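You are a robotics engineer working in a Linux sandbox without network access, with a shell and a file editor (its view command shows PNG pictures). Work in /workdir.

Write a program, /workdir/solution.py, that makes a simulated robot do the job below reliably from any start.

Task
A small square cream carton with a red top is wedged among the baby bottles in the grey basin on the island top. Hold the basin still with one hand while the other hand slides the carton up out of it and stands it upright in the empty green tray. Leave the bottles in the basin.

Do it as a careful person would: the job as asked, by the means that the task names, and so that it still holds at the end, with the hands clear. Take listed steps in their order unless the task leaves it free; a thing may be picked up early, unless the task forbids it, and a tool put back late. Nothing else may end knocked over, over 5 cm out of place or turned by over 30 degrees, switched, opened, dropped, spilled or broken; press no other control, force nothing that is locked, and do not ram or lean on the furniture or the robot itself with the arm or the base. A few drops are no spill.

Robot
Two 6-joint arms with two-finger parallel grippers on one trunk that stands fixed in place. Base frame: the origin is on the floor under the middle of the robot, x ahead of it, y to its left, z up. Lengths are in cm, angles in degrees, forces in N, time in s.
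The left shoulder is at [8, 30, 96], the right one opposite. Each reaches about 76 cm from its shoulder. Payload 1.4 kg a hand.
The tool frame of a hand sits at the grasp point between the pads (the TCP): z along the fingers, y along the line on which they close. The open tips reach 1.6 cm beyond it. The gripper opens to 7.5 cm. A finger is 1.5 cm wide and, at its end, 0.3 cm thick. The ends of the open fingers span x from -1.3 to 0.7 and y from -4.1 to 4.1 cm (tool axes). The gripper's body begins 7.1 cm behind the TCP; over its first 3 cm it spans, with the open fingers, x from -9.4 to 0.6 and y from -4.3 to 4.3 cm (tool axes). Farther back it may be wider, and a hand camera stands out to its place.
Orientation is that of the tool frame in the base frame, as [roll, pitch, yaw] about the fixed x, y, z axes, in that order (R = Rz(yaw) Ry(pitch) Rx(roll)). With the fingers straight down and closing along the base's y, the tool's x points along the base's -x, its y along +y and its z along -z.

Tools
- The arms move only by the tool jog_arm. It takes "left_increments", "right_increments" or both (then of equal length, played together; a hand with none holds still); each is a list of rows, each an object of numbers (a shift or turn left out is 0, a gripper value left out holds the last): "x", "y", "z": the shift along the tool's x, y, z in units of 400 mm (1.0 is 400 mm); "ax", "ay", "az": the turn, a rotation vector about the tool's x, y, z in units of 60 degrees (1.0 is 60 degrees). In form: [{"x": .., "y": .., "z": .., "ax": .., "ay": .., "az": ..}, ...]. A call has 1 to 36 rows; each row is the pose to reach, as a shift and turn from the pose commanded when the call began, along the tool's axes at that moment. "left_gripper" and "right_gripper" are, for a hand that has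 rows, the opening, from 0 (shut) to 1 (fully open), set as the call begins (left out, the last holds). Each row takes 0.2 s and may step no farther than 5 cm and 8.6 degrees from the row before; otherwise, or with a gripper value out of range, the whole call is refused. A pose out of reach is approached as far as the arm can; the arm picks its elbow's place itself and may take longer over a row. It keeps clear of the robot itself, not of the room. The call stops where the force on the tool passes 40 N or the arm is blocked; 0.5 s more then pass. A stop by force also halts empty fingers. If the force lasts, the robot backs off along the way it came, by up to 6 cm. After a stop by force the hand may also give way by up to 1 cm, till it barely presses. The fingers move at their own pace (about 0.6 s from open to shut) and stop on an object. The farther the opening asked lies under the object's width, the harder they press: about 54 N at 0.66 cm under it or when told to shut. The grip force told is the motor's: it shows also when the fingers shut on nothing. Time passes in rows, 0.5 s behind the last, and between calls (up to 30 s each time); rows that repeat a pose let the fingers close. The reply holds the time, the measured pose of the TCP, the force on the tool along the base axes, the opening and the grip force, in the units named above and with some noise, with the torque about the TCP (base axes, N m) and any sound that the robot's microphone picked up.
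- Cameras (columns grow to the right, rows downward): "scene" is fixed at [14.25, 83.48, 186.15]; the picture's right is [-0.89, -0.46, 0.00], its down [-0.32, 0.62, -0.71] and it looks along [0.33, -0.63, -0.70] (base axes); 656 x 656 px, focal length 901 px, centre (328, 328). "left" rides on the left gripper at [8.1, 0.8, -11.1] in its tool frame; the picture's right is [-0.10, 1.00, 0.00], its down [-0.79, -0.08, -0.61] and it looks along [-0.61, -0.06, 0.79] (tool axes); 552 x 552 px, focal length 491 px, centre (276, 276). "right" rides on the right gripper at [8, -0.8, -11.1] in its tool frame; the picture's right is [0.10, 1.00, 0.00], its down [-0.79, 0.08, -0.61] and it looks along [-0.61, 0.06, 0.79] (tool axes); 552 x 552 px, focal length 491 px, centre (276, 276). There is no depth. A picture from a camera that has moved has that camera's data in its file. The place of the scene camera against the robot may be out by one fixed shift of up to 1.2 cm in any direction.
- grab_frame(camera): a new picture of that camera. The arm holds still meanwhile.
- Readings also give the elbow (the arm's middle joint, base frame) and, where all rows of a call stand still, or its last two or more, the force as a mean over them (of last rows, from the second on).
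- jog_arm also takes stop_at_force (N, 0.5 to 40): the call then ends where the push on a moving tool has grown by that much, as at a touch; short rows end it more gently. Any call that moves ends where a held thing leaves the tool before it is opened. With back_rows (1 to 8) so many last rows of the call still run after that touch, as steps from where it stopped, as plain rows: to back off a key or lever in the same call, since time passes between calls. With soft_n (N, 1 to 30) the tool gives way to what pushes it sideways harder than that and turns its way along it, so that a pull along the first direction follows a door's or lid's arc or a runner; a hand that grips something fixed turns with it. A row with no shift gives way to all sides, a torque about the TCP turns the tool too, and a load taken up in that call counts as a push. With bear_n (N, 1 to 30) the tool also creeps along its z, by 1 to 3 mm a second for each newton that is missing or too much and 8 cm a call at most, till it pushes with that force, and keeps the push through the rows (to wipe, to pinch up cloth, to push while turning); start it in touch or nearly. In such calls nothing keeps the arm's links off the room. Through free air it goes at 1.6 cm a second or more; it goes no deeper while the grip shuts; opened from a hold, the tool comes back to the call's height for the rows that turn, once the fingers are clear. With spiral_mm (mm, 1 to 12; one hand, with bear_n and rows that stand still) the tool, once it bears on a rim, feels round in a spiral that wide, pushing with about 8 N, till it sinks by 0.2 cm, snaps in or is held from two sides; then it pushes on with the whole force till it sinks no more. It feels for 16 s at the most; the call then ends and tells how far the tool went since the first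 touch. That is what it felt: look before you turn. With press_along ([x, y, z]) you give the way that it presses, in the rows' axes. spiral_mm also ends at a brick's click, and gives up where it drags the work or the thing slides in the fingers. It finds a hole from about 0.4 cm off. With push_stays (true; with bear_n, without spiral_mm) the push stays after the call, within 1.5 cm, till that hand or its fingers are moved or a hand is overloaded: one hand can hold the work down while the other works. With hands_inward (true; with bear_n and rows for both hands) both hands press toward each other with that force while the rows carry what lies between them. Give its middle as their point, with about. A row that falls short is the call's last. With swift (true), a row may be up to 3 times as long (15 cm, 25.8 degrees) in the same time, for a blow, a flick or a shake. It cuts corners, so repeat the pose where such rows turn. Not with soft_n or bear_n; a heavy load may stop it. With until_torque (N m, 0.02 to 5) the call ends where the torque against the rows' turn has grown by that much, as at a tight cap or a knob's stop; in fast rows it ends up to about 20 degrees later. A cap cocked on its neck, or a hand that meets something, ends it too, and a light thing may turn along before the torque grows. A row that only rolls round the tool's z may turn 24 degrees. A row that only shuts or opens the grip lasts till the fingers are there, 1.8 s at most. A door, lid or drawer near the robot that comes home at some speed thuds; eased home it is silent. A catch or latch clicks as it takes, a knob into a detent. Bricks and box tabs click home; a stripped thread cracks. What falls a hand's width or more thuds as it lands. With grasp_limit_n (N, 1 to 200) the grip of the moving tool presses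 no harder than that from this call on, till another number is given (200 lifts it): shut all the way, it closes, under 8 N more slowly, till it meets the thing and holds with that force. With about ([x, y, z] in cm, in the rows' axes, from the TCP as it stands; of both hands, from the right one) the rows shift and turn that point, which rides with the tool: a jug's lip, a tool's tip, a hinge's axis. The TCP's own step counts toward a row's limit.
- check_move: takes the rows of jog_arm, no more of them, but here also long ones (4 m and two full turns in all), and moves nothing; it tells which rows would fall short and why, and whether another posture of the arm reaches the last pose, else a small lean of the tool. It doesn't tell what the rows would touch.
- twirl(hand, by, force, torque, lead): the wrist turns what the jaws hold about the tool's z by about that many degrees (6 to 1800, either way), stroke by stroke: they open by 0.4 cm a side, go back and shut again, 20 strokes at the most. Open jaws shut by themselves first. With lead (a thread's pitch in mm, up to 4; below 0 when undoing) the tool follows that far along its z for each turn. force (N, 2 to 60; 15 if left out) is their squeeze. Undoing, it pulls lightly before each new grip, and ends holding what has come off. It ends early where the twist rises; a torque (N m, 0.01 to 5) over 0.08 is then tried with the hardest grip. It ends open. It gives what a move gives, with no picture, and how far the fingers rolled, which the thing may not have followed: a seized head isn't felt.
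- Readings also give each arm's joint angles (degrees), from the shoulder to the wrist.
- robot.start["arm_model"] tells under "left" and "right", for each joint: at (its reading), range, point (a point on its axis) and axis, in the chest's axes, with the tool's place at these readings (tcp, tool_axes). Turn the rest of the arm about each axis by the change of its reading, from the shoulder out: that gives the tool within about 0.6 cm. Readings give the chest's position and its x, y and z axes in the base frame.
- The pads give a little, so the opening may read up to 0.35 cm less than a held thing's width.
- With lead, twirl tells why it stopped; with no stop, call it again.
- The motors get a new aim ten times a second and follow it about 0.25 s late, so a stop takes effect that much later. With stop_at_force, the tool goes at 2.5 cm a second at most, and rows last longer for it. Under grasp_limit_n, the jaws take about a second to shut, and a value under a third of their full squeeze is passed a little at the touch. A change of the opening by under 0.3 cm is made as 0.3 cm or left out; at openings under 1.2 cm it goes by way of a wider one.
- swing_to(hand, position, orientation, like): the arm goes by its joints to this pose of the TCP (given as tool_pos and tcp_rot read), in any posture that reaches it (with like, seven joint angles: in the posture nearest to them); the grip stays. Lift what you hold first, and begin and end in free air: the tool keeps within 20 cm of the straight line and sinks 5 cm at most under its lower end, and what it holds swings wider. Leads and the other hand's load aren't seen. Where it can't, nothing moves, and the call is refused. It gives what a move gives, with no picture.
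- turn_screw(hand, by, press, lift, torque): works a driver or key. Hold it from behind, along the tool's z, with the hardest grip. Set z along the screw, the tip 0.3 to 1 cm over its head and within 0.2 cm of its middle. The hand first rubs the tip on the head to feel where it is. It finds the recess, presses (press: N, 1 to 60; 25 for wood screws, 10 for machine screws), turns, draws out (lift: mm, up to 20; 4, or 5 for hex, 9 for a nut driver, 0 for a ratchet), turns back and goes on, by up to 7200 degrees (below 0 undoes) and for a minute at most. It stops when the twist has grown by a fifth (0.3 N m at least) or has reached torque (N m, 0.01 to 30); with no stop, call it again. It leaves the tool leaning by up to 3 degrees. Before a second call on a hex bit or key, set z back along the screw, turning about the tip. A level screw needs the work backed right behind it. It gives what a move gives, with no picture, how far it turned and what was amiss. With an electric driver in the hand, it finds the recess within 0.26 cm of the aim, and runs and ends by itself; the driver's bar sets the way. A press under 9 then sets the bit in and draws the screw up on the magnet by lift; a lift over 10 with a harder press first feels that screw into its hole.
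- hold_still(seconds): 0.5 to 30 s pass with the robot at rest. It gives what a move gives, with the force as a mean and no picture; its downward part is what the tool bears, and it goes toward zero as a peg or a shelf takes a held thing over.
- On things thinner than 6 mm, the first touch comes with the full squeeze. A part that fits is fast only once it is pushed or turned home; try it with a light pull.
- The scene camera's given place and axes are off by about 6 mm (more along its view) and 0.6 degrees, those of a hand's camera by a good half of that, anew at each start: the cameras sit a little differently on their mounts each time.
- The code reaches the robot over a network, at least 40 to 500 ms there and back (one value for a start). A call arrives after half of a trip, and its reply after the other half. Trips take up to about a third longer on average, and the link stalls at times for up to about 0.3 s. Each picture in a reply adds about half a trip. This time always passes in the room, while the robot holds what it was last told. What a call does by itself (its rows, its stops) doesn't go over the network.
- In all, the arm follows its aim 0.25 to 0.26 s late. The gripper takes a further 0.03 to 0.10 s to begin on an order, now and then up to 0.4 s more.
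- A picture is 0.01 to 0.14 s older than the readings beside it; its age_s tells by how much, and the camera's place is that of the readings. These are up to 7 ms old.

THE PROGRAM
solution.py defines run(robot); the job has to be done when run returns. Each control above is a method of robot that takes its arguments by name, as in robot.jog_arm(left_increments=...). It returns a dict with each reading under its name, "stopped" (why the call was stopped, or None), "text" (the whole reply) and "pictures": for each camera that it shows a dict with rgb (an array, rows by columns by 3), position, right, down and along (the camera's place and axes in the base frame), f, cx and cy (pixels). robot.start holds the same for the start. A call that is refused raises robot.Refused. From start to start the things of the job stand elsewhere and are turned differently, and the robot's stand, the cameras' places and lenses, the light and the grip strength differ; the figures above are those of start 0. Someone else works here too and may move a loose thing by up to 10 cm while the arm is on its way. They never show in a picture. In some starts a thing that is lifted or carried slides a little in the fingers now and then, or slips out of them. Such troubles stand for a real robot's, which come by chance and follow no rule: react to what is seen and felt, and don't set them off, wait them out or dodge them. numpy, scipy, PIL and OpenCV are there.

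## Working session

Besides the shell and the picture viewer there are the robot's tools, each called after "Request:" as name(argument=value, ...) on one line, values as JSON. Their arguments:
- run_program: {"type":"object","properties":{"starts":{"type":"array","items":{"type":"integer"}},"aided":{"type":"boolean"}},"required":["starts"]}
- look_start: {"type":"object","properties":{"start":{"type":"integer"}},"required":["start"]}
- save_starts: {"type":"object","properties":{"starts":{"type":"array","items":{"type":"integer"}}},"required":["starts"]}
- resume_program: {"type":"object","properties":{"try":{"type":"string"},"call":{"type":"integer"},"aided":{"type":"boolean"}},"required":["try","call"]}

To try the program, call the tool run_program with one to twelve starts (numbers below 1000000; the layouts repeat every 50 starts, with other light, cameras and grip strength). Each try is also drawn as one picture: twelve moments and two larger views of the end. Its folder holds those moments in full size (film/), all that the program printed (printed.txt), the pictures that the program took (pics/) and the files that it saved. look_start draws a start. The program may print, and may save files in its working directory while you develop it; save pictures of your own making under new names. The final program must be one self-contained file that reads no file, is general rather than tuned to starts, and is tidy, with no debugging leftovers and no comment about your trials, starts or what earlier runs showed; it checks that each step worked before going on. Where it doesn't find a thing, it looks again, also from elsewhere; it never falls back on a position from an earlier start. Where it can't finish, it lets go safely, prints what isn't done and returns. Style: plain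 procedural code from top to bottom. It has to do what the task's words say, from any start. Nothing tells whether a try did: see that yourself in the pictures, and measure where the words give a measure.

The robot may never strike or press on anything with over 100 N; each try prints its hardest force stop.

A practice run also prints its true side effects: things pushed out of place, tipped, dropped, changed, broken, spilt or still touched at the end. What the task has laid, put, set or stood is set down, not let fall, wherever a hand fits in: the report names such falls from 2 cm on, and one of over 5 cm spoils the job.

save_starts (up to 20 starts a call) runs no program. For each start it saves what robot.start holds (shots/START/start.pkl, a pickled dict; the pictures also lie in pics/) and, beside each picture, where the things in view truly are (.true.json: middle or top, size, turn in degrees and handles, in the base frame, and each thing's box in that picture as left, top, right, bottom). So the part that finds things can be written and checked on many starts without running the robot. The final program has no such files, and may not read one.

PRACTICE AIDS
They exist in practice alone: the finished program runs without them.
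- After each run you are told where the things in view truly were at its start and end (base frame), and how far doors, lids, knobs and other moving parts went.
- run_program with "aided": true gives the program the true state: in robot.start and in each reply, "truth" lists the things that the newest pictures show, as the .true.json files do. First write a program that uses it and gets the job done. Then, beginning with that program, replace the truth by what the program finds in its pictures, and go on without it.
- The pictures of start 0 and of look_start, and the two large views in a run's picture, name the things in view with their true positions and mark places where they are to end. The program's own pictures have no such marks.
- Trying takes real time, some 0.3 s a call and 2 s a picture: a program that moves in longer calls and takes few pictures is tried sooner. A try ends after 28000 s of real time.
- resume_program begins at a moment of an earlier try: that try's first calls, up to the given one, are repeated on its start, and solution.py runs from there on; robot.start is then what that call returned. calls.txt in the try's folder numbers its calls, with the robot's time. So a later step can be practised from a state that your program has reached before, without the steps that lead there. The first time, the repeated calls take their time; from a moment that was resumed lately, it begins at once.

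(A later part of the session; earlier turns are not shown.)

Request:
run_program(starts=[347,405,455,447,412,438,428,419,403,449,416,423])

```text
start 347: the program ran to its end; ended at 123 s after 43 calls; force stops 0; side effects: none; picture: runs/027_start347/film.png
truly, at the start (base frame, cm): bottle basin middle [57.5, -10.3, 97.1], turned 0.0 degrees; light cream carton middle [65.5, -5.8, 97.9], turned -90.0 degrees; tablet tray top [70.7, 18.8, 90.9], turned -175.0 degrees; wax paper box middle [48.0, 25.0, 75.5], turned -90.0 degrees; snack bags box middle [45.0, 50.0, 73.4], turned -90.0 degrees; small basket middle [48.5, 25.5, 69.7], turned -90.0 degrees; baby bottle middle [50.9, -4.7, 96.8], turned 90.0 degrees; bottle teat ring middle [48.9, -15.5, 108.8], turned -90.0 degrees; baby bottle middle [48.9, -15.5, 99.4], turned -90.0 degrees; child lock middle [34.0, 19.5, 63.5], turned to 0.0 degrees (shut 0.0, open 90.0); tablet tray middle [70.7, 18.8, 93.0], turned -175.0 degrees; storage bags box middle [40.0, 3.5, 69.2], turned -94.0 degrees
truly, at the end (base frame, cm): bottle basin middle [57.8, -10.3, 97.1], turned 0.0 degrees; light cream carton middle [69.9, 19.0, 97.5], turned -44.0 degrees; tablet tray top [70.7, 18.8, 90.9], turned -175.0 degrees; bottle teat ring middle [49.2, -15.5, 108.8], turned -90.0 degrees; baby bottle middle [49.2, -15.5, 99.4], turned -90.0 degrees
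truly, parts that move: child lock turns from 0 (shut) to 90 (open) degrees: 0 at the start, 0 to 0 on the way, 0 at the end
The carton stands upright in the tray.

start 405: the program ran to its end; ended at 150 s after 56 calls; force stops 0; side effects: none; picture: runs/027_start405/film.png
truly, at the start (base frame, cm): bottle basin middle [47.6, -5.4, 97.1], turned -45.0 degrees; light cream carton middle [56.4, -7.9, 97.9], turned -135.0 degrees; tablet tray top [73.9, 7.6, 90.9], turned -162.0 degrees; baby bottle middle [42.6, -8.7, 98.8], turned -75.0 degrees; baby bottle middle [50.8, -14.3, 100.0], turned -15.0 degrees; baby bottle middle [37.8, -3.0, 99.4], turned -135.0 degrees; collapsible tub middle [47.6, -5.4, 93.0], turned -45.0 degrees; bottle teat ring middle [49.8, -7.2, 94.0], turned -135.0 degrees; bottle cover middle [45.6, -2.9, 93.6], turned -135.0 degrees; baby bottle middle [46.9, 3.2, 96.8], turned 45.0 degrees; foil box middle [47.4, 7.8, 69.2], turned -135.0 degrees; storage bags box middle [59.0, 30.8, 69.2], turned -139.0 degrees; bottle teat ring middle [37.8, -3.0, 108.8], turned -135.0 degrees; food bags box middle [62.6, 19.4, 79.2], turned -143.0 degrees; bottle teat ring middle [52.8, -1.9, 94.0], turned -135.0 degrees; lid middle [56.4, -7.9, 104.4], turned -135.0 degrees
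truly, at the end (base frame, cm): bottle basin middle [47.6, -5.4, 97.1], turned -45.0 degrees; light cream carton middle [72.4, 7.0, 97.5], turned -126.0 degrees; baby bottle middle [42.7, -8.7, 98.8], turned -75.0 degrees; bottle teat ring middle [37.9, -3.0, 108.8], turned -135.0 degrees
The carton slipped out of the fingers; gripping it again.
The carton stands upright in the tray.

start 455: the program ran to its end; ended at 166 s after 76 calls; force stops 0; side effects: none; picture: runs/027_start455/film.png
truly, at the start (base frame, cm): bottle basin middle [47.6, -5.4, 97.1], turned -45.0 degrees; light cream carton middle [56.4, -7.9, 97.9], turned -135.0 degrees; tablet tray top [73.9, 7.6, 90.9], turned -162.0 degrees; baby bottle middle [42.6, -8.7, 98.8], turned -75.0 degrees; baby bottle middle [50.8, -14.3, 100.0], turned -15.0 degrees; baby bottle middle [37.8, -3.0, 99.4], turned -135.0 degrees; collapsible tub middle [47.6, -5.4, 93.0], turned -45.0 degrees; bottle teat ring middle [49.8, -7.2, 94.0], turned -135.0 degrees; bottle cover middle [45.6, -2.9, 93.6], turned -135.0 degrees; baby bottle middle [46.9, 3.2, 96.8], turned 45.0 degrees; foil box middle [47.4, 7.8, 69.2], turned -135.0 degrees; storage bags box middle [59.0, 30.8, 69.2], turned -139.0 degrees; bottle teat ring middle [37.8, -3.0, 108.8], turned -135.0 degrees; food bags box middle [62.6, 19.4, 79.2], turned -143.0 degrees; bottle teat ring middle [52.8, -1.9, 94.0], turned -135.0 degrees; lid middle [56.4, -7.9, 104.4], turned -135.0 degrees
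truly, at the end (base frame, cm): bottle basin middle [47.6, -5.5, 97.1], turned -45.0 degrees; light cream carton middle [72.8, 6.3, 97.5], turned -124.0 degrees; tablet tray top [73.9, 7.6, 90.9], turned -162.0 degrees; baby bottle middle [42.6, -8.8, 98.8], turned -75.0 degrees; bottle teat ring middle [37.8, -3.1, 108.8], turned -135.0 degrees; baby bottle middle [50.8, -14.4, 100.0], turned -15.0 degrees
The carton slipped out of the fingers; gripping it again.
The carton slipped out of the fingers; gripping it again.
The carton stands upright in the tray.

start 447: the program ran to its end; ended at 125 s after 46 calls; force stops 0; side effects: none; picture: runs/027_start447/film.png
truly, at the start (base frame, cm): bottle basin middle [57.5, -10.3, 97.1], turned 0.0 degrees; light cream carton middle [65.5, -5.8, 97.9], turned -90.0 degrees; tablet tray top [70.7, 18.8, 90.9], turned -175.0 degrees; wax paper box middle [48.0, 25.0, 75.5], turned -90.0 degrees; snack bags box middle [45.0, 50.0, 73.4], turned -90.0 degrees; small basket middle [48.5, 25.5, 69.7], turned -90.0 degrees; baby bottle middle [50.9, -4.7, 96.8], turned 90.0 degrees; bottle teat ring middle [48.9, -15.5, 108.8], turned -90.0 degrees; baby bottle middle [48.9, -15.5, 99.4], turned -90.0 degrees; child lock middle [34.0, 19.5, 63.5], turned to 0.0 degrees (shut 0.0, open 90.0); tablet tray middle [70.7, 18.8, 93.0], turned -175.0 degrees; storage bags box middle [40.0, 3.5, 69.2], turned -94.0 degrees
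truly, at the end (base frame, cm): bottle basin middle [57.4, -10.3, 97.1], turned 0.0 degrees; light cream carton middle [70.1, 20.0, 97.5], turned -42.0 degrees; bottle teat ring middle [48.7, -15.4, 108.8], turned -90.0 degrees; baby bottle middle [48.7, -15.4, 99.4], turned -90.0 degrees
truly, parts that move: child lock turns from 0 (shut) to 90 (open) degrees: 0 at the start, 0 to 0 on the way, 0 at the end
The carton stands upright in the tray.

start 412: the program ran to its end; ended at 119 s after 44 calls; force stops 0; side effects: none; picture: runs/027_start412/film.png
truly, at the start (base frame, cm): bottle basin middle [57.5, -12.2, 97.1], turned 0.0 degrees; light cream carton middle [65.5, -7.7, 97.9], turned -90.0 degrees; snack bags box middle [45.0, 40.0, 73.4], turned -90.0 degrees; wax paper box middle [48.0, 15.0, 75.5], turned -90.0 degrees; baby bottle middle [48.9, -17.4, 99.4], turned -90.0 degrees; bottle teat ring middle [48.9, -17.4, 108.8], turned -90.0 degrees; tablet tray middle [69.3, 21.8, 93.0], turned -131.0 degrees; white storage bin middle [51.5, 40.0, 70.7], turned -90.0 degrees; small basket middle [48.5, 15.5, 69.7], turned -90.0 degrees; baby bottle middle [50.9, -6.6, 96.8], turned 90.0 degrees; baby bottle middle [56.3, -18.0, 98.8], turned -30.0 degrees; child lock middle [34.0, 9.5, 63.5], turned to 0.0 degrees (shut 0.0, open 90.0); foil box middle [48.0, -31.0, 69.2], turned -90.0 degrees
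truly, at the end (base frame, cm): bottle basin middle [57.4, -12.2, 97.1], turned 0.0 degrees; light cream carton middle [69.3, 22.2, 97.5], turned -62.0 degrees; tablet tray top [69.3, 21.8, 90.9], turned -131.0 degrees; bottle teat ring middle [48.8, -17.4, 108.8], turned -90.0 degrees; baby bottle middle [48.8, -17.4, 99.4], turned -90.0 degrees
truly, parts that move: child lock turns from 0 (shut) to 90 (open) degrees: 0 at the start, 0 to 0 on the way, 0 at the end
The carton stands upright in the tray.

start 438: the program ran to its end; ended at 110 s after 45 calls; force stops 0; side effects: none; picture: runs/027_start438/film.png
truly, at the start (base frame, cm): bottle basin middle [57.5, -10.9, 97.1], turned 0.0 degrees; light cream carton middle [65.5, -6.4, 97.9], turned -90.0 degrees; tablet tray top [60.8, 17.0, 90.9], turned -15.0 degrees; wax paper box middle [48.0, 25.0, 75.5], turned -90.0 degrees; tablet tray middle [60.8, 17.0, 93.0], turned -15.0 degrees; small basket middle [48.5, 25.5, 69.7], turned -90.0 degrees; baby bottle middle [48.9, -16.1, 99.4], turned -90.0 degrees; bottle teat ring middle [48.9, -16.1, 108.8], turned -90.0 degrees; baby bottle middle [50.9, -5.3, 96.8], turned 90.0 degrees; child lock middle [34.0, 19.5, 63.5], turned to 0.0 degrees (shut 0.0, open 90.0); storage bags box middle [40.0, 3.5, 69.2], turned -94.0 degrees; baby bottle middle [56.3, -16.7, 98.8], turned -30.0 degrees; white storage bin middle [51.5, 50.0, 70.7], turned -90.0 degrees
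truly, at the end (base frame, cm): bottle basin middle [57.4, -10.9, 97.1], turned 0.0 degrees; light cream carton middle [62.2, 19.4, 97.5], turned -40.0 degrees; bottle teat ring middle [48.8, -16.1, 108.8], turned -90.0 degrees; baby bottle middle [48.8, -16.1, 99.4], turned -90.0 degrees
truly, parts that move: child lock turns from 0 (shut) to 90 (open) degrees: 0 at the start, 0 to 0 on the way, 0 at the end
The carton stands upright in the tray.

start 428: the program ran to its end; ended at 118 s after 48 calls; force stops 0; side effects: none; picture: runs/027_start428/film.png
truly, at the start (base frame, cm): bottle basin middle [57.5, -8.9, 97.1], turned 0.0 degrees; light cream carton middle [65.5, -4.4, 97.9], turned -90.0 degrees; tablet tray top [67.9, 22.5, 90.9], turned 167.0 degrees; baby bottle middle [48.9, -14.1, 99.4], turned -90.0 degrees; baby bottle middle [56.3, -14.7, 98.8], turned -30.0 degrees; bottle teat ring middle [48.9, -14.1, 108.8], turned -90.0 degrees; tea candles box middle [48.0, 35.0, 79.7], turned -78.0 degrees; bottle cover middle [54.3, -8.5, 93.6], turned -90.0 degrees; foil box middle [48.0, -11.0, 69.2], turned -90.0 degrees; collapsible tub middle [57.5, -8.9, 93.0], turned 0.0 degrees; wax paper box middle [48.0, 35.0, 75.5], turned -90.0 degrees; snack bags box middle [45.0, 60.0, 73.4], turned -90.0 degrees; bottle teat ring middle [60.3, -8.6, 94.0], turned -90.0 degrees; baby bottle middle [50.9, -3.3, 96.8], turned 90.0 degrees; baby bottle middle [66.0, -12.9, 100.0], turned 30.0 degrees; bottle teat ring middle [58.7, -2.7, 94.0], turned -90.0 degrees
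truly, at the end (base frame, cm): bottle basin middle [57.5, -8.9, 97.1], turned 0.0 degrees; light cream carton middle [67.7, 23.0, 97.5], turned -34.0 degrees; tablet tray top [67.9, 22.5, 90.9], turned 167.0 degrees; bottle teat ring middle [48.9, -14.2, 108.8], turned -90.0 degrees; baby bottle middle [48.9, -14.2, 99.4], turned -90.0 degrees
The carton stands upright in the tray.

start 419: the program ran to its end; ended at 132 s after 45 calls; force stops 0; side effects: none; picture: runs/027_start419/film.png
truly, at the start (base frame, cm): bottle basin middle [57.5, -5.4, 97.1], turned 0.0 degrees; light cream carton middle [65.5, -0.9, 97.9], turned -90.0 degrees; tablet tray top [63.7, 21.7, 90.9], turned -147.0 degrees; wax paper box middle [48.0, 25.0, 75.5], turned -90.0 degrees; tablet tray middle [63.7, 21.7, 93.0], turned -147.0 degrees; baby bottle middle [50.9, 0.2, 96.8], turned 90.0 degrees; small basket middle [48.5, 25.5, 69.7], turned -90.0 degrees; child lock middle [34.0, 19.5, 63.5], turned to 0.0 degrees (shut 0.0, open 90.0); bottle teat ring middle [58.7, 0.8, 94.0], turned -90.0 degrees; bottle teat ring middle [48.9, -10.6, 108.8], turned -90.0 degrees; baby bottle middle [48.9, -10.6, 99.4], turned -90.0 degrees; bottle cover middle [54.3, -5.0, 93.6], turned -90.0 degrees; storage bags box middle [40.0, 3.5, 69.2], turned -94.0 degrees
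truly, at the end (base frame, cm): bottle basin middle [57.5, -5.4, 97.1], turned 0.0 degrees; light cream carton middle [61.3, 20.0, 97.5], turned -35.0 degrees; bottle teat ring middle [48.9, -10.6, 108.8], turned -90.0 degrees; baby bottle middle [48.9, -10.6, 99.4], turned -90.0 degrees
truly, parts that move: child lock turns from 0 (shut) to 90 (open) degrees: 0 at the start, 0 to 0 on the way, 0 at the end
The carton stands upright in the tray.

start 403: the program ran to its end; ended at 129 s after 44 calls; force stops 0; side effects: none; picture: runs/027_start403/film.png
truly, at the start (base frame, cm): bottle basin middle [51.8, -12.0, 97.1], turned 0.0 degrees; light cream carton middle [59.8, -7.5, 97.9], turned -90.0 degrees; tablet tray top [62.0, 16.4, 90.9], turned 2.0 degrees; baby bottle middle [43.2, -17.2, 99.4], turned -90.0 degrees; baby bottle middle [50.6, -17.8, 98.8], turned -30.0 degrees; bottle teat ring middle [43.2, -17.2, 108.8], turned -90.0 degrees; bottle cover middle [48.6, -11.6, 93.6], turned -90.0 degrees; collapsible tub middle [51.8, -12.0, 93.0], turned 0.0 degrees; bottle teat ring middle [54.6, -11.7, 94.0], turned -90.0 degrees; tea candles box middle [48.0, 35.0, 79.7], turned -78.0 degrees; baby bottle middle [60.3, -16.0, 100.0], turned 30.0 degrees; baby bottle middle [45.2, -6.4, 96.8], turned 90.0 degrees; foil box middle [48.0, -11.0, 69.2], turned -90.0 degrees; wax paper box middle [48.0, 35.0, 75.5], turned -90.0 degrees; snack bags box middle [45.0, 60.0, 73.4], turned -90.0 degrees; lid middle [59.8, -7.5, 104.4], turned -90.0 degrees
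truly, at the end (base frame, cm): bottle basin middle [51.9, -12.0, 97.1], turned 0.0 degrees; light cream carton middle [61.4, 17.2, 97.5], turned -41.0 degrees; bottle teat ring middle [43.3, -17.1, 108.8], turned -90.0 degrees; baby bottle middle [43.3, -17.1, 99.4], turned -90.0 degrees; baby bottle middle [50.7, -17.8, 98.8], turned -30.0 degrees
truly, parts that move: child lock turns from 0 (shut) to 90 (open) degrees: 0 at the start, 0 to 0 on the way, 0 at the end
The carton stands upright in the tray.

start 449: the program ran to its end; ended at 149 s after 63 calls; force stops 0; side effects: none; picture: runs/027_start449/film.png
truly, at the start (base frame, cm): bottle basin middle [46.5, -12.0, 97.1], turned 0.0 degrees; light cream carton middle [54.5, -7.5, 97.9], turned -90.0 degrees; tablet tray top [60.5, 20.6, 90.9], turned -39.0 degrees; baby bottle middle [37.9, -17.2, 99.4], turned -90.0 degrees; baby bottle middle [45.3, -17.8, 98.8], turned -30.0 degrees; bottle cover middle [43.3, -11.6, 93.6], turned -90.0 degrees; collapsible tub middle [46.5, -12.0, 93.0], turned 0.0 degrees; bottle teat ring middle [37.9, -17.2, 108.8], turned -90.0 degrees; bottle teat ring middle [49.3, -11.7, 94.0], turned -90.0 degrees; baby bottle middle [55.0, -16.0, 100.0], turned 30.0 degrees; baby bottle middle [39.9, -6.4, 96.8], turned 90.0 degrees; bottle teat ring middle [47.7, -5.8, 94.0], turned -90.0 degrees; foil box middle [48.0, -11.0, 69.2], turned -90.0 degrees; wax paper box middle [48.0, 35.0, 75.5], turned -90.0 degrees; snack bags box middle [45.0, 60.0, 73.4], turned -90.0 degrees; lid middle [54.5, -7.5, 104.4], turned -90.0 degrees
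truly, at the end (base frame, cm): bottle basin middle [46.6, -12.0, 97.1], turned 0.0 degrees; light cream carton middle [61.1, 21.8, 97.5], turned -8.0 degrees; tablet tray top [60.5, 20.6, 90.9], turned -39.0 degrees; bottle teat ring middle [38.0, -17.2, 108.8], turned -90.0 degrees; baby bottle middle [38.0, -17.2, 99.4], turned -90.0 degrees; baby bottle middle [45.4, -17.8, 98.8], turned -30.0 degrees; bottle cover middle [43.4, -11.6, 93.6], turned -90.0 degrees; baby bottle middle [40.0, -6.4, 96.8], turned 90.0 degrees; baby bottle middle [55.1, -16.0, 100.0], turned 30.0 degrees; collapsible tub middle [46.5, -12.0, 93.0], turned 0.0 degrees
The carton slipped out of the fingers; gripping it again.
The carton stands upright in the tray.

start 416: the program ran to its end; ended at 112 s after 41 calls; force stops 0; side effects: none; picture: runs/027_start416/film.png
truly, at the start (base frame, cm): bottle basin middle [57.5, -11.6, 97.1], turned 0.0 degrees; light cream carton middle [65.5, -7.1, 97.9], turned -90.0 degrees; tablet tray top [67.0, 20.1, 90.9], turned -15.0 degrees; wax paper box middle [48.0, 25.0, 75.5], turned -90.0 degrees; baby bottle middle [48.9, -16.8, 99.4], turned -90.0 degrees; bottle teat ring middle [48.9, -16.8, 108.8], turned -90.0 degrees; tablet tray middle [67.0, 20.1, 93.0], turned -15.0 degrees; small basket middle [48.5, 25.5, 69.7], turned -90.0 degrees; child lock middle [34.0, 19.5, 63.5], turned to 0.0 degrees (shut 0.0, open 90.0); baby bottle middle [50.9, -6.0, 96.8], turned 90.0 degrees; baby bottle middle [56.3, -17.4, 98.8], turned -30.0 degrees; storage bags box middle [40.0, 3.5, 69.2], turned -94.0 degrees
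truly, at the end (base frame, cm): bottle basin middle [57.4, -11.6, 97.1], turned 0.0 degrees; light cream carton middle [67.1, 20.5, 97.5], turned -39.0 degrees; bottle teat ring middle [48.8, -16.8, 108.8], turned -90.0 degrees; baby bottle middle [48.8, -16.8, 99.4], turned -90.0 degrees; baby bottle middle [56.2, -17.4, 98.8], turned -30.0 degrees
truly, parts that move: child lock turns from 0 (shut) to 90 (open) degrees: 0 at the start, 0 to 0 on the way, 0 at the end
The carton stands upright in the tray.

start 423: the program ran to its end; ended at 114 s after 47 calls; force stops 0; side effects: none; picture: runs/027_start423/film.png
truly, at the start (base frame, cm): bottle basin middle [57.5, -12.1, 97.1], turned 0.0 degrees; light cream carton middle [65.5, -7.6, 97.9], turned -90.0 degrees; tablet tray top [75.5, 20.6, 90.9], turned -84.0 degrees; wax paper box middle [48.0, 25.0, 75.5], turned -90.0 degrees; small basket middle [48.5, 25.5, 69.7], turned -90.0 degrees; bottle teat ring middle [48.9, -17.3, 108.8], turned -90.0 degrees; baby bottle middle [48.9, -17.3, 99.4], turned -90.0 degrees; child lock middle [34.0, 19.5, 63.5], turned to 0.0 degrees (shut 0.0, open 90.0); baby bottle middle [50.9, -6.5, 96.8], turned 90.0 degrees; storage bags box middle [40.0, 3.5, 69.2], turned -94.0 degrees; baby bottle middle [56.3, -17.9, 98.8], turned -30.0 degrees
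truly, at the end (base frame, cm): bottle basin middle [57.2, -12.0, 97.1], turned 0.0 degrees; light cream carton middle [76.1, 20.6, 97.5], turned -39.0 degrees; tablet tray top [75.5, 20.6, 90.9], turned -84.0 degrees; bottle teat ring middle [48.6, -17.2, 108.8], turned -90.0 degrees; baby bottle middle [48.6, -17.2, 99.4], turned -90.0 degrees
truly, parts that move: child lock turns from 0 (shut) to 90 (open) degrees: 0 at the start, 0 to 0 on the way, 0 at the end
The carton stands upright in the tray.
```

```bash
cd /workdir && cmp solution.py dev/final_v5.py && echo same && ls -d runs/02[6-9]* runs/03* 2>/dev/null | sed 's/_start.*//' | uniq -c
```

```text
same
     12 runs/027
```

Request:
run_program(starts=[548,544,500,533,508,511,515,522,526,536,543,545])

```text
start 548: the program ran to its end; ended at 112 s after 47 calls; force stops 0; side effects: none; picture: runs/028_start548/film.png
truly, at the start (base frame, cm): bottle basin middle [57.5, 11.6, 97.1], turned 180.0 degrees; light cream carton middle [49.5, 7.1, 97.9], turned 90.0 degrees; tablet tray top [39.9, -23.0, 90.9], turned 72.0 degrees; baby bottle middle [49.0, 15.6, 100.0], turned -150.0 degrees; lid middle [49.5, 7.1, 104.4], turned 90.0 degrees; tablet tray middle [39.9, -23.0, 93.0], turned 72.0 degrees; baby bottle middle [58.7, 17.4, 98.8], turned 150.0 degrees; bottle teat ring middle [54.7, 11.3, 94.0], turned 90.0 degrees; collapsible tub middle [57.5, 11.6, 93.0], turned 180.0 degrees; bottle cover middle [60.7, 11.2, 93.6], turned 90.0 degrees; bottle teat ring middle [56.3, 5.4, 94.0], turned 90.0 degrees; bottle teat ring middle [66.1, 16.8, 108.8], turned 90.0 degrees; baby bottle middle [66.1, 16.8, 99.4], turned 90.0 degrees; baby bottle middle [64.1,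 6.0, 96.8], turned -90.0 degrees
truly, at the end (base frame, cm): bottle basin middle [57.6, 11.6, 97.1], turned -180.0 degrees; light cream carton middle [39.9, -22.2, 97.5], turned 102.0 degrees; tablet tray top [39.9, -23.0, 90.9], turned 72.0 degrees; lid middle [39.9, -22.2, 104.0], turned 102.0 degrees; tablet tray middle [39.9, -23.0, 93.0], turned 72.0 degrees; baby bottle middle [49.0, 15.5, 100.0], turned -150.0 degrees
The carton stands upright in the tray.

start 544: the program ran to its end; ended at 186 s after 82 calls; force stops 0; side effects: none; picture: runs/028_start544/film.png
truly, at the start (base frame, cm): bottle basin middle [57.5, 11.5, 97.1], turned 180.0 degrees; light cream carton middle [49.5, 7.0, 97.9], turned 90.0 degrees; tablet tray top [43.3, -15.4, 90.9], turned 143.0 degrees; baby bottle middle [49.0, 15.5, 100.0], turned -150.0 degrees; lid middle [49.5, 7.0, 104.4], turned 90.0 degrees; baby bottle middle [58.7, 17.3, 98.8], turned 150.0 degrees; bottle teat ring middle [54.7, 11.2, 94.0], turned 90.0 degrees; collapsible tub middle [57.5, 11.5, 93.0], turned 180.0 degrees; bottle cover middle [60.7, 11.1, 93.6], turned 90.0 degrees; bottle teat ring middle [56.3, 5.3, 94.0], turned 90.0 degrees; bottle teat ring middle [66.1, 16.7, 108.8], turned 90.0 degrees; baby bottle middle [66.1, 16.7, 99.4], turned 90.0 degrees; tablet tray middle [43.3, -15.4, 93.0], turned 143.0 degrees; baby bottle middle [64.1, 5.9, 96.8], turned -90.0 degrees
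truly, at the end (base frame, cm): bottle basin middle [57.5, 11.5, 97.1], turned -180.0 degrees; light cream carton middle [43.5, -14.5, 97.5], turned 100.0 degrees; lid middle [43.5, -14.5, 104.0], turned 100.0 degrees; baby bottle middle [49.0, 15.4, 100.0], turned -150.0 degrees; tablet tray middle [43.3, -15.4, 93.0], turned 142.0 degrees
The carton slipped out of the fingers; gripping it again.
The carton slipped out of the fingers; gripping it again.
The grip missed the carton; gripping it again.
The carton stands upright in the tray.

start 500: the program ran to its end; ended at 118 s after 47 calls; force stops 0; side effects: none; picture: runs/028_start500/film.png
truly, at the start (base frame, cm): bottle basin middle [72.5, 24.5, 97.1], turned 180.0 degrees; light cream carton middle [64.5, 20.0, 97.9], turned 90.0 degrees; tablet tray top [57.1, -12.0, 90.9], turned -49.0 degrees; tablet tray middle [57.1, -12.0, 93.0], turned -49.0 degrees; baby bottle middle [64.0, 28.5, 100.0], turned -150.0 degrees; bottle teat ring middle [69.7, 24.2, 94.0], turned 90.0 degrees; lid middle [64.5, 20.0, 104.4], turned 90.0 degrees; collapsible tub middle [72.5, 24.5, 93.0], turned 180.0 degrees; baby bottle middle [73.7, 30.3, 98.8], turned 150.0 degrees; bottle cover middle [75.7, 24.1, 93.6], turned 90.0 degrees; baby bottle middle [79.1, 18.9, 96.8], turned -90.0 degrees; baby bottle middle [81.1, 29.7, 99.4], turned 90.0 degrees
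truly, at the end (base frame, cm): bottle basin middle [72.4, 24.4, 97.1], turned -180.0 degrees; light cream carton middle [57.5, -11.8, 97.5], turned 61.0 degrees
The carton stands upright in the tray.

start 533: the program ran to its end; ended at 109 s after 44 calls; force stops 0; side effects: none; picture: runs/028_start533/film.png
truly, at the start (base frame, cm): bottle basin middle [72.5, 18.1, 97.1], turned 180.0 degrees; light cream carton middle [64.5, 13.6, 97.9], turned 90.0 degrees; tablet tray top [55.0, -16.5, 90.9], turned -133.0 degrees; baby bottle middle [64.0, 22.1, 100.0], turned -150.0 degrees; tablet tray middle [55.0, -16.5, 93.0], turned -133.0 degrees; bottle teat ring middle [69.7, 17.8, 94.0], turned 90.0 degrees; lid middle [64.5, 13.6, 104.4], turned 90.0 degrees; collapsible tub middle [72.5, 18.1, 93.0], turned 180.0 degrees; baby bottle middle [73.7, 23.9, 98.8], turned 150.0 degrees; bottle teat ring middle [71.3, 11.9, 94.0], turned 90.0 degrees; bottle cover middle [75.7, 17.7, 93.6], turned 90.0 degrees; baby bottle middle [81.1, 23.3, 99.4], turned 90.0 degrees; baby bottle middle [79.1, 12.5, 96.8], turned -90.0 degrees
truly, at the end (base frame, cm): bottle basin middle [72.5, 18.2, 97.1], turned 180.0 degrees; light cream carton middle [55.8, -17.6, 97.5], turned 60.0 degrees; tablet tray top [55.0, -16.5, 90.9], turned -133.0 degrees; lid middle [55.8, -17.6, 104.0], turned 60.0 degrees
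The carton stands upright in the tray.

start 508: the program ran to its end; ended at 135 s after 55 calls; force stops 0; side effects: none; picture: runs/028_start508/film.png
truly, at the start (base frame, cm): bottle basin middle [57.9, 18.3, 97.1], turned -135.0 degrees; light cream carton middle [55.4, 9.5, 97.9], turned 135.0 degrees; tablet tray top [65.1, -17.2, 90.9], turned -172.0 degrees; baby bottle middle [49.1, 15.1, 100.0], turned -105.0 degrees; baby bottle middle [54.7, 23.3, 98.8], turned -165.0 degrees; tablet tray middle [65.1, -17.2, 93.0], turned -172.0 degrees; bottle teat ring middle [56.1, 16.1, 94.0], turned 135.0 degrees; collapsible tub middle [57.9, 18.3, 93.0], turned -135.0 degrees; baby bottle middle [60.3, 28.1, 99.4], turned 135.0 degrees; bottle cover middle [60.5, 20.3, 93.6], turned 135.0 degrees; bottle teat ring middle [60.3, 28.1, 108.8], turned 135.0 degrees; bottle teat ring middle [61.4, 13.1, 94.0], turned 135.0 degrees; lid middle [55.4, 9.5, 104.4], turned 135.0 degrees; foil box middle [57.3, 16.3, 69.2], turned 135.0 degrees; baby bottle middle [66.5, 19.0, 96.8], turned -45.0 degrees
truly, at the end (base frame, cm): bottle basin middle [58.0, 18.3, 97.1], turned -135.0 degrees; light cream carton middle [64.9, -16.8, 97.5], turned 102.0 degrees; tablet tray top [65.1, -17.2, 90.9], turned -172.0 degrees; baby bottle middle [54.7, 23.2, 98.8], turned -165.0 degrees; baby bottle middle [49.1, 15.1, 100.0], turned -105.0 degrees; bottle teat ring middle [60.3, 28.0, 108.8], turned 135.0 degrees
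The carton slipped out of the fingers; gripping it again.
The carton stands upright in the tray.

start 511: the program ran to its end; ended at 113 s after 43 calls; force stops 0; side effects: none; picture: runs/028_start511/film.png
truly, at the start (base frame, cm): bottle basin middle [47.4, 12.7, 97.1], turned -135.0 degrees; light cream carton middle [44.9, 3.9, 97.9], turned 135.0 degrees; tablet tray top [64.3, -15.4, 90.9], turned 154.0 degrees; baby bottle middle [49.8, 22.5, 99.4], turned 135.0 degrees; baby bottle middle [44.1, 17.7, 98.8], turned -165.0 degrees; tablet tray middle [64.3, -15.4, 93.0], turned 154.0 degrees; bottle cover middle [49.9, 14.7, 93.6], turned 135.0 degrees; bottle teat ring middle [49.8, 22.5, 108.8], turned 135.0 degrees; collapsible tub middle [47.4, 12.7, 93.0], turned -135.0 degrees; bottle teat ring middle [45.6, 10.5, 94.0], turned 135.0 degrees; baby bottle middle [38.5, 9.5, 100.0], turned -105.0 degrees; baby bottle middle [56.0, 13.4, 96.8], turned -45.0 degrees; bottle teat ring middle [50.9, 7.5, 94.0], turned 135.0 degrees; lid middle [44.9, 3.9, 104.4], turned 135.0 degrees
truly, at the end (base frame, cm): bottle basin middle [47.5, 12.6, 97.1], turned -135.0 degrees; light cream carton middle [64.7, -15.8, 97.5], turned 102.0 degrees; bottle teat ring middle [49.9, 22.4, 108.8], turned 135.0 degrees; baby bottle middle [44.2, 17.6, 98.8], turned -165.0 degrees; baby bottle middle [49.9, 22.4, 99.4], turned 135.0 degrees; baby bottle middle [38.7, 9.4, 100.0], turned -105.0 degrees; bottle cover middle [50.0, 14.6, 93.6], turned 135.0 degrees; bottle teat ring middle [45.7, 10.4, 94.0], turned 135.0 degrees; collapsible tub middle [47.4, 12.7, 93.0], turned -135.0 degrees
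The carton stands upright in the tray.

start 515: the program ran to its end; ended at 134 s after 59 calls; force stops 0; side effects: none; picture: runs/028_start515/film.png
truly, at the start (base frame, cm): bottle basin middle [52.2, 7.9, 97.1], turned -135.0 degrees; light cream carton middle [49.7, -0.9, 97.9], turned 135.0 degrees; tablet tray top [62.9, -30.2, 90.9], turned -131.0 degrees; tablet tray middle [62.9, -30.2, 93.0], turned -131.0 degrees; baby bottle middle [54.6, 17.7, 99.4], turned 135.0 degrees; baby bottle middle [48.9, 12.9, 98.8], turned -165.0 degrees; lid middle [49.7, -0.9, 104.4], turned 135.0 degrees; bottle teat ring middle [54.6, 17.7, 108.8], turned 135.0 degrees; bottle cover middle [54.7, 9.9, 93.6], turned 135.0 degrees; collapsible tub middle [52.2, 7.9, 93.0], turned -135.0 degrees; baby bottle middle [43.3, 4.7, 100.0], turned -105.0 degrees; bottle teat ring middle [55.7, 2.7, 94.0], turned 135.0 degrees; baby bottle middle [60.8, 8.6, 96.8], turned -45.0 degrees
truly, at the end (base frame, cm): bottle basin middle [52.4, 7.8, 97.1], turned -135.0 degrees; light cream carton middle [64.1, -30.5, 97.5], turned 89.0 degrees; bottle teat ring middle [54.7, 17.6, 108.8], turned 135.0 degrees; baby bottle middle [49.1, 12.7, 98.8], turned -165.0 degrees
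The carton slipped out of the fingers; gripping it again.
The carton stands upright in the tray.

start 522: the program ran to its end; ended at 106 s after 42 calls; force stops 0; side effects: none; picture: runs/028_start522/film.png
truly, at the start (base frame, cm): bottle basin middle [44.8, 15.3, 97.1], turned -135.0 degrees; light cream carton middle [42.3, 6.5, 97.9], turned 135.0 degrees; tablet tray top [55.4, -16.3, 90.9], turned 106.0 degrees; tablet tray middle [55.4, -16.3, 93.0], turned 106.0 degrees; baby bottle middle [41.5, 20.3, 98.8], turned -165.0 degrees; baby bottle middle [47.2, 25.1, 99.4], turned 135.0 degrees; collapsible tub middle [44.8, 15.3, 93.0], turned -135.0 degrees; bottle cover middle [47.3, 17.3, 93.6], turned 135.0 degrees; baby bottle middle [35.9, 12.2, 100.0], turned -105.0 degrees; bottle teat ring middle [43.0, 13.2, 94.0], turned 135.0 degrees; bottle teat ring middle [47.2, 25.1, 108.8], turned 135.0 degrees; baby bottle middle [53.4, 16.1, 96.8], turned -45.0 degrees; bottle teat ring middle [48.3, 10.1, 94.0], turned 135.0 degrees; lid middle [42.3, 6.5, 104.4], turned 135.0 degrees
truly, at the end (base frame, cm): bottle basin middle [44.7, 15.4, 97.1], turned -135.0 degrees; light cream carton middle [56.1, -15.8, 97.5], turned 105.0 degrees; tablet tray top [55.4, -16.3, 90.9], turned 106.0 degrees; bottle teat ring middle [47.1, 25.1, 108.8], turned 135.0 degrees; baby bottle middle [41.4, 20.3, 98.8], turned -165.0 degrees; baby bottle middle [47.1, 25.1, 99.4], turned 135.0 degrees; baby bottle middle [35.9, 12.2, 100.0], turned -105.0 degrees; bottle cover middle [47.3, 17.4, 93.6], turned 135.0 degrees; bottle teat ring middle [42.9, 13.2, 94.0], turned 135.0 degrees; collapsible tub middle [44.8, 15.3, 93.0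], turned -135.0 degrees
The carton stands upright in the tray.

start 526: the program ran to its end; ended at 117 s after 46 calls; force stops 0; side effects: none; picture: runs/028_start526/film.png
truly, at the start (base frame, cm): bottle basin middle [49.5, 10.6, 97.1], turned -135.0 degrees; light cream carton middle [47.0, 1.8, 97.9], turned 135.0 degrees; tablet tray top [61.5, -12.4, 90.9], turned -127.0 degrees; baby bottle middle [51.9, 20.4, 99.4], turned 135.0 degrees; tablet tray middle [61.5, -12.4, 93.0], turned -127.0 degrees; baby bottle middle [46.2, 15.6, 98.8], turned -165.0 degrees; bottle teat ring middle [51.9, 20.4, 108.8], turned 135.0 degrees; bottle cover middle [52.0, 12.6, 93.6], turned 135.0 degrees; collapsible tub middle [49.5, 10.6, 93.0], turned -135.0 degrees; bottle teat ring middle [47.7, 8.4, 94.0], turned 135.0 degrees; baby bottle middle [40.7, 7.4, 100.0], turned -105.0 degrees; lid middle [47.0, 1.8, 104.4], turned 135.0 degrees; baby bottle middle [58.1, 11.3, 96.8], turned -45.0 degrees; bottle teat ring middle [53.0, 5.4, 94.0], turned 135.0 degrees
truly, at the end (base frame, cm): bottle basin middle [49.7, 10.4, 97.1], turned -135.0 degrees; light cream carton middle [63.2, -13.0, 97.5], turned 107.0 degrees; tablet tray top [61.5, -12.4, 90.9], turned -127.0 degrees; bottle teat ring middle [52.0, 20.2, 108.8], turned 135.0 degrees; baby bottle middle [46.4, 15.4, 98.8], turned -165.0 degrees; baby bottle middle [52.0, 20.2, 99.4], turned 135.0 degrees; baby bottle middle [40.9, 7.2, 100.0], turned -105.0 degrees
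The carton stands upright in the tray.

start 536: the program ran to its end; ended at 109 s after 40 calls; force stops 0; side effects: none; picture: runs/028_start536/film.png
truly, at the start (base frame, cm): bottle basin middle [46.6, 13.5, 97.1], turned -135.0 degrees; light cream carton middle [44.1, 4.7, 97.9], turned 135.0 degrees; tablet tray top [58.0, -23.2, 90.9], turned 130.0 degrees; baby bottle middle [49.0, 23.3, 99.4], turned 135.0 degrees; baby bottle middle [43.3, 18.5, 98.8], turned -165.0 degrees; tablet tray middle [58.0, -23.2, 93.0], turned 130.0 degrees; bottle cover middle [49.1, 15.5, 93.6], turned 135.0 degrees; bottle teat ring middle [49.0, 23.3, 108.8], turned 135.0 degrees; collapsible tub middle [46.6, 13.5, 93.0], turned -135.0 degrees; bottle teat ring middle [44.8, 11.3, 94.0], turned 135.0 degrees; baby bottle middle [37.8, 10.3, 100.0], turned -105.0 degrees; baby bottle middle [55.2, 14.2, 96.8], turned -45.0 degrees; bottle teat ring middle [50.1, 8.3, 94.0], turned 135.0 degrees; lid middle [44.1, 4.7, 104.4], turned 135.0 degrees
truly, at the end (base frame, cm): bottle basin middle [46.6, 13.6, 97.1], turned -135.0 degrees; light cream carton middle [58.5, -23.7, 97.5], turned 97.0 degrees; bottle teat ring middle [49.0, 23.4, 108.8], turned 135.0 degrees; baby bottle middle [43.3, 18.5, 98.8], turned -165.0 degrees; baby bottle middle [49.0, 23.4, 99.4], turned 135.0 degrees; baby bottle middle [37.8, 10.3, 100.0], turned -105.0 degrees; lid middle [58.5, -23.7, 104.0], turned 97.0 degrees; bottle cover middle [49.2, 15.6, 93.6], turned 135.0 degrees
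The carton stands upright in the tray.

start 543: the program ran to its end; ended at 109 s after 41 calls; force stops 0; side effects: none; picture: runs/028_start543/film.png
truly, at the start (base frame, cm): bottle basin middle [52.0, 19.5, 97.1], turned -135.0 degrees; light cream carton middle [49.6, 10.7, 97.9], turned 135.0 degrees; tablet tray top [64.6, -19.2, 90.9], turned -113.0 degrees; baby bottle middle [54.4, 29.3, 99.4], turned 135.0 degrees; baby bottle middle [48.8, 24.5, 98.8], turned -165.0 degrees; collapsible tub middle [52.0, 19.5, 93.0], turned -135.0 degrees; bottle cover middle [54.6, 21.5, 93.6], turned 135.0 degrees; bottle teat ring middle [50.3, 17.3, 94.0], turned 135.0 degrees; tablet tray middle [64.6, -19.2, 93.0], turned -113.0 degrees; baby bottle middle [43.2, 16.3, 100.0], turned -105.0 degrees; bottle teat ring middle [54.4, 29.3, 108.8], turned 135.0 degrees; baby bottle middle [60.7, 20.2, 96.8], turned -45.0 degrees; bottle teat ring middle [55.6, 14.3, 94.0], turned 135.0 degrees; lid middle [49.6, 10.7, 104.4], turned 135.0 degrees
truly, at the end (base frame, cm): bottle basin middle [52.2, 19.4, 97.1], turned -135.0 degrees; light cream carton middle [65.1, -19.4, 97.5], turned 101.0 degrees; baby bottle middle [48.9, 24.3, 98.8], turned -165.0 degrees; bottle teat ring middle [54.5, 29.2, 108.8], turned 135.0 degrees; baby bottle middle [43.3, 16.2, 100.0], turned -105.0 degrees; baby bottle middle [54.5, 29.2, 99.4], turned 135.0 degrees; bottle teat ring middle [50.4, 17.2, 94.0], turned 135.0 degrees
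The carton stands upright in the tray.

start 545: the program ran to its end; ended at 98 s after 40 calls; force stops 0; side effects: none; picture: runs/028_start545/film.png
truly, at the start (base frame, cm): bottle basin middle [56.9, 17.3, 97.1], turned -135.0 degrees; light cream carton middle [54.4, 8.4, 97.9], turned 135.0 degrees; tablet tray top [69.2, -15.3, 90.9], turned 107.0 degrees; baby bottle middle [48.0, 14.1, 100.0], turned -105.0 degrees; baby bottle middle [53.6, 22.2, 98.8], turned -165.0 degrees; bottle teat ring middle [55.1, 15.1, 94.0], turned 135.0 degrees; collapsible tub middle [56.9, 17.3, 93.0], turned -135.0 degrees; baby bottle middle [59.3, 27.0, 99.4], turned 135.0 degrees; bottle cover middle [59.4, 19.2, 93.6], turned 135.0 degrees; tablet tray middle [69.2, -15.3, 93.0], turned 107.0 degrees; bottle teat ring middle [59.3, 27.0, 108.8], turned 135.0 degrees; lid middle [54.4, 8.4, 104.4], turned 135.0 degrees; baby bottle middle [65.5, 18.0, 96.8], turned -45.0 degrees
truly, at the end (base frame, cm): bottle basin middle [56.8, 17.3, 97.1], turned -135.0 degrees; light cream carton middle [69.6, -16.2, 97.5], turned 104.0 degrees; tablet tray top [69.2, -15.3, 90.9], turned 107.0 degrees; baby bottle middle [53.6, 22.3, 98.8], turned -165.0 degrees; bottle teat ring middle [59.3, 27.1, 108.8], turned 135.0 degrees; baby bottle middle [48.0, 14.1, 100.0], turned -105.0 degrees; baby bottle middle [59.3, 27.0, 99.4], turned 135.0 degrees
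The carton stands upright in the tray.
```

View /workdir/runs/027_start455/film.png

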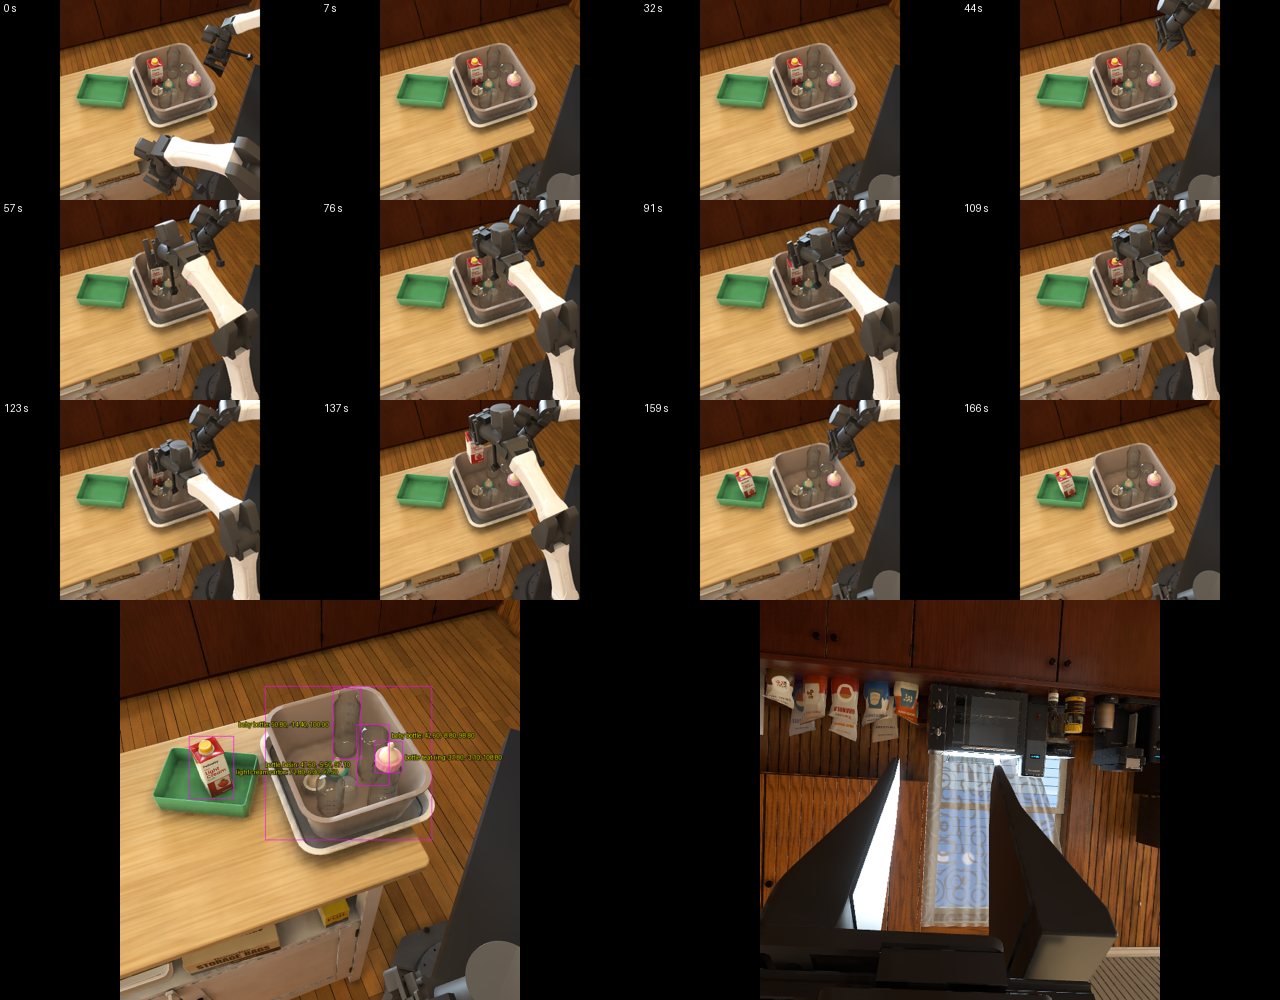

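```bash
cd /workdir && cmp solution.py runs/028_start545/solution.py && echo "identical to the tested file"; grep -n "DEBUG\|open(\|pickle\|truth\|imwrite\|sleep" solution.py; grep -n "^import\|^from" solution.py; for f in runs/02[78]_*/printed.txt; do s=$(grep -c slipped $f); m=$(grep -c missed $f); x=$(grep -c "failed\|Not done" $f); [ $((s+m+x)) -gt 0 ] && echo "$f slips=$s misses=$m failed=$x"; done; grep -l "stands upright" runs/02[78]_*/printed.txt | wc -l; sed -n '/^def choose_hands/,$p' solution.py
```

```text
identical to the tested file
5:import cv2
6:import numpy as np
7:from scipy.ndimage import gaussian_filter1d, maximum_filter1d
8:from scipy.spatial.distance import cdist
9:from scipy.spatial.transform import Rotation
runs/027_start405/printed.txt slips=1 misses=0 failed=0
runs/027_start449/printed.txt slips=1 misses=0 failed=0
runs/027_start455/printed.txt slips=2 misses=0 failed=0
runs/028_start508/printed.txt slips=1 misses=0 failed=0
runs/028_start515/printed.txt slips=1 misses=0 failed=0
runs/028_start544/printed.txt slips=2 misses=1 failed=0
24
def choose_hands(robot, arms, scene):
    """The arm for the carton and the one for the basin, judged anew after a close look at both things."""
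    picker, holder = sorted(arms, key=lambda arm: -picking_merit(arm['side'], scene))
    picker['things'] = dict(scene)
    look_at_carton(robot, picker, holder, 22)
    holder['things'] = dict(picker['things'])
    if picking_merit(holder['side'], holder['things']) > picking_merit(picker['side'], picker['things']):
        park(robot, picker)
        picker, holder = holder, picker
        look_at_carton(robot, picker, holder, 22)
    return picker, holder


def move_carton(robot, arms, scene):
    picker, holder = choose_hands(robot, arms, scene)
    look_at_tray(robot, picker, holder)
    park(robot, picker)
    check_unmoved(robot, scene)
    if carton_within(scene, 'basin', RIM):
        hold_basin(robot, holder, picker, scene)
    lift_carton(robot, picker, holder)
    place_carton(robot, picker, holder, scene)


def run(robot):
    # Of each arm are kept: its last reading and aim, the offsets and lag of its joints, its camera's mount, the
    # things as that camera places them, its grip on the carton, and the opening with which it is to let go.
    arms = [dict(name=name, side=side, reading=robot.start, offsets=np.zeros(6), lag=np.zeros(6), things=None,
                 grip=None, release=None) for name, side in (('left', 1), ('right', -1))]
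    for arm in arms:
        arm.update(aim=read_pose(arm), mount=find_mount(robot.start['pictures'][arm['name']], read_pose(arm)))
    scene = {}
    for tries_left in (4, 3, 2, 1, 0):
        try:
            for arm in arms:
                let_go(robot, arm)
                park(robot, arm)
            scene = survey(robot, arms, scene)
            if carton_within(scene, 'tray', TRAY):
                print('The carton stands upright in the tray.')
                return
            if tries_left:
                move_carton(robot, arms, scene)
        except (Mishap, robot.Refused) as problem:
            print(f'A step failed: {problem}')
    print('Not done: the carton was not seen standing upright in the tray.')
```

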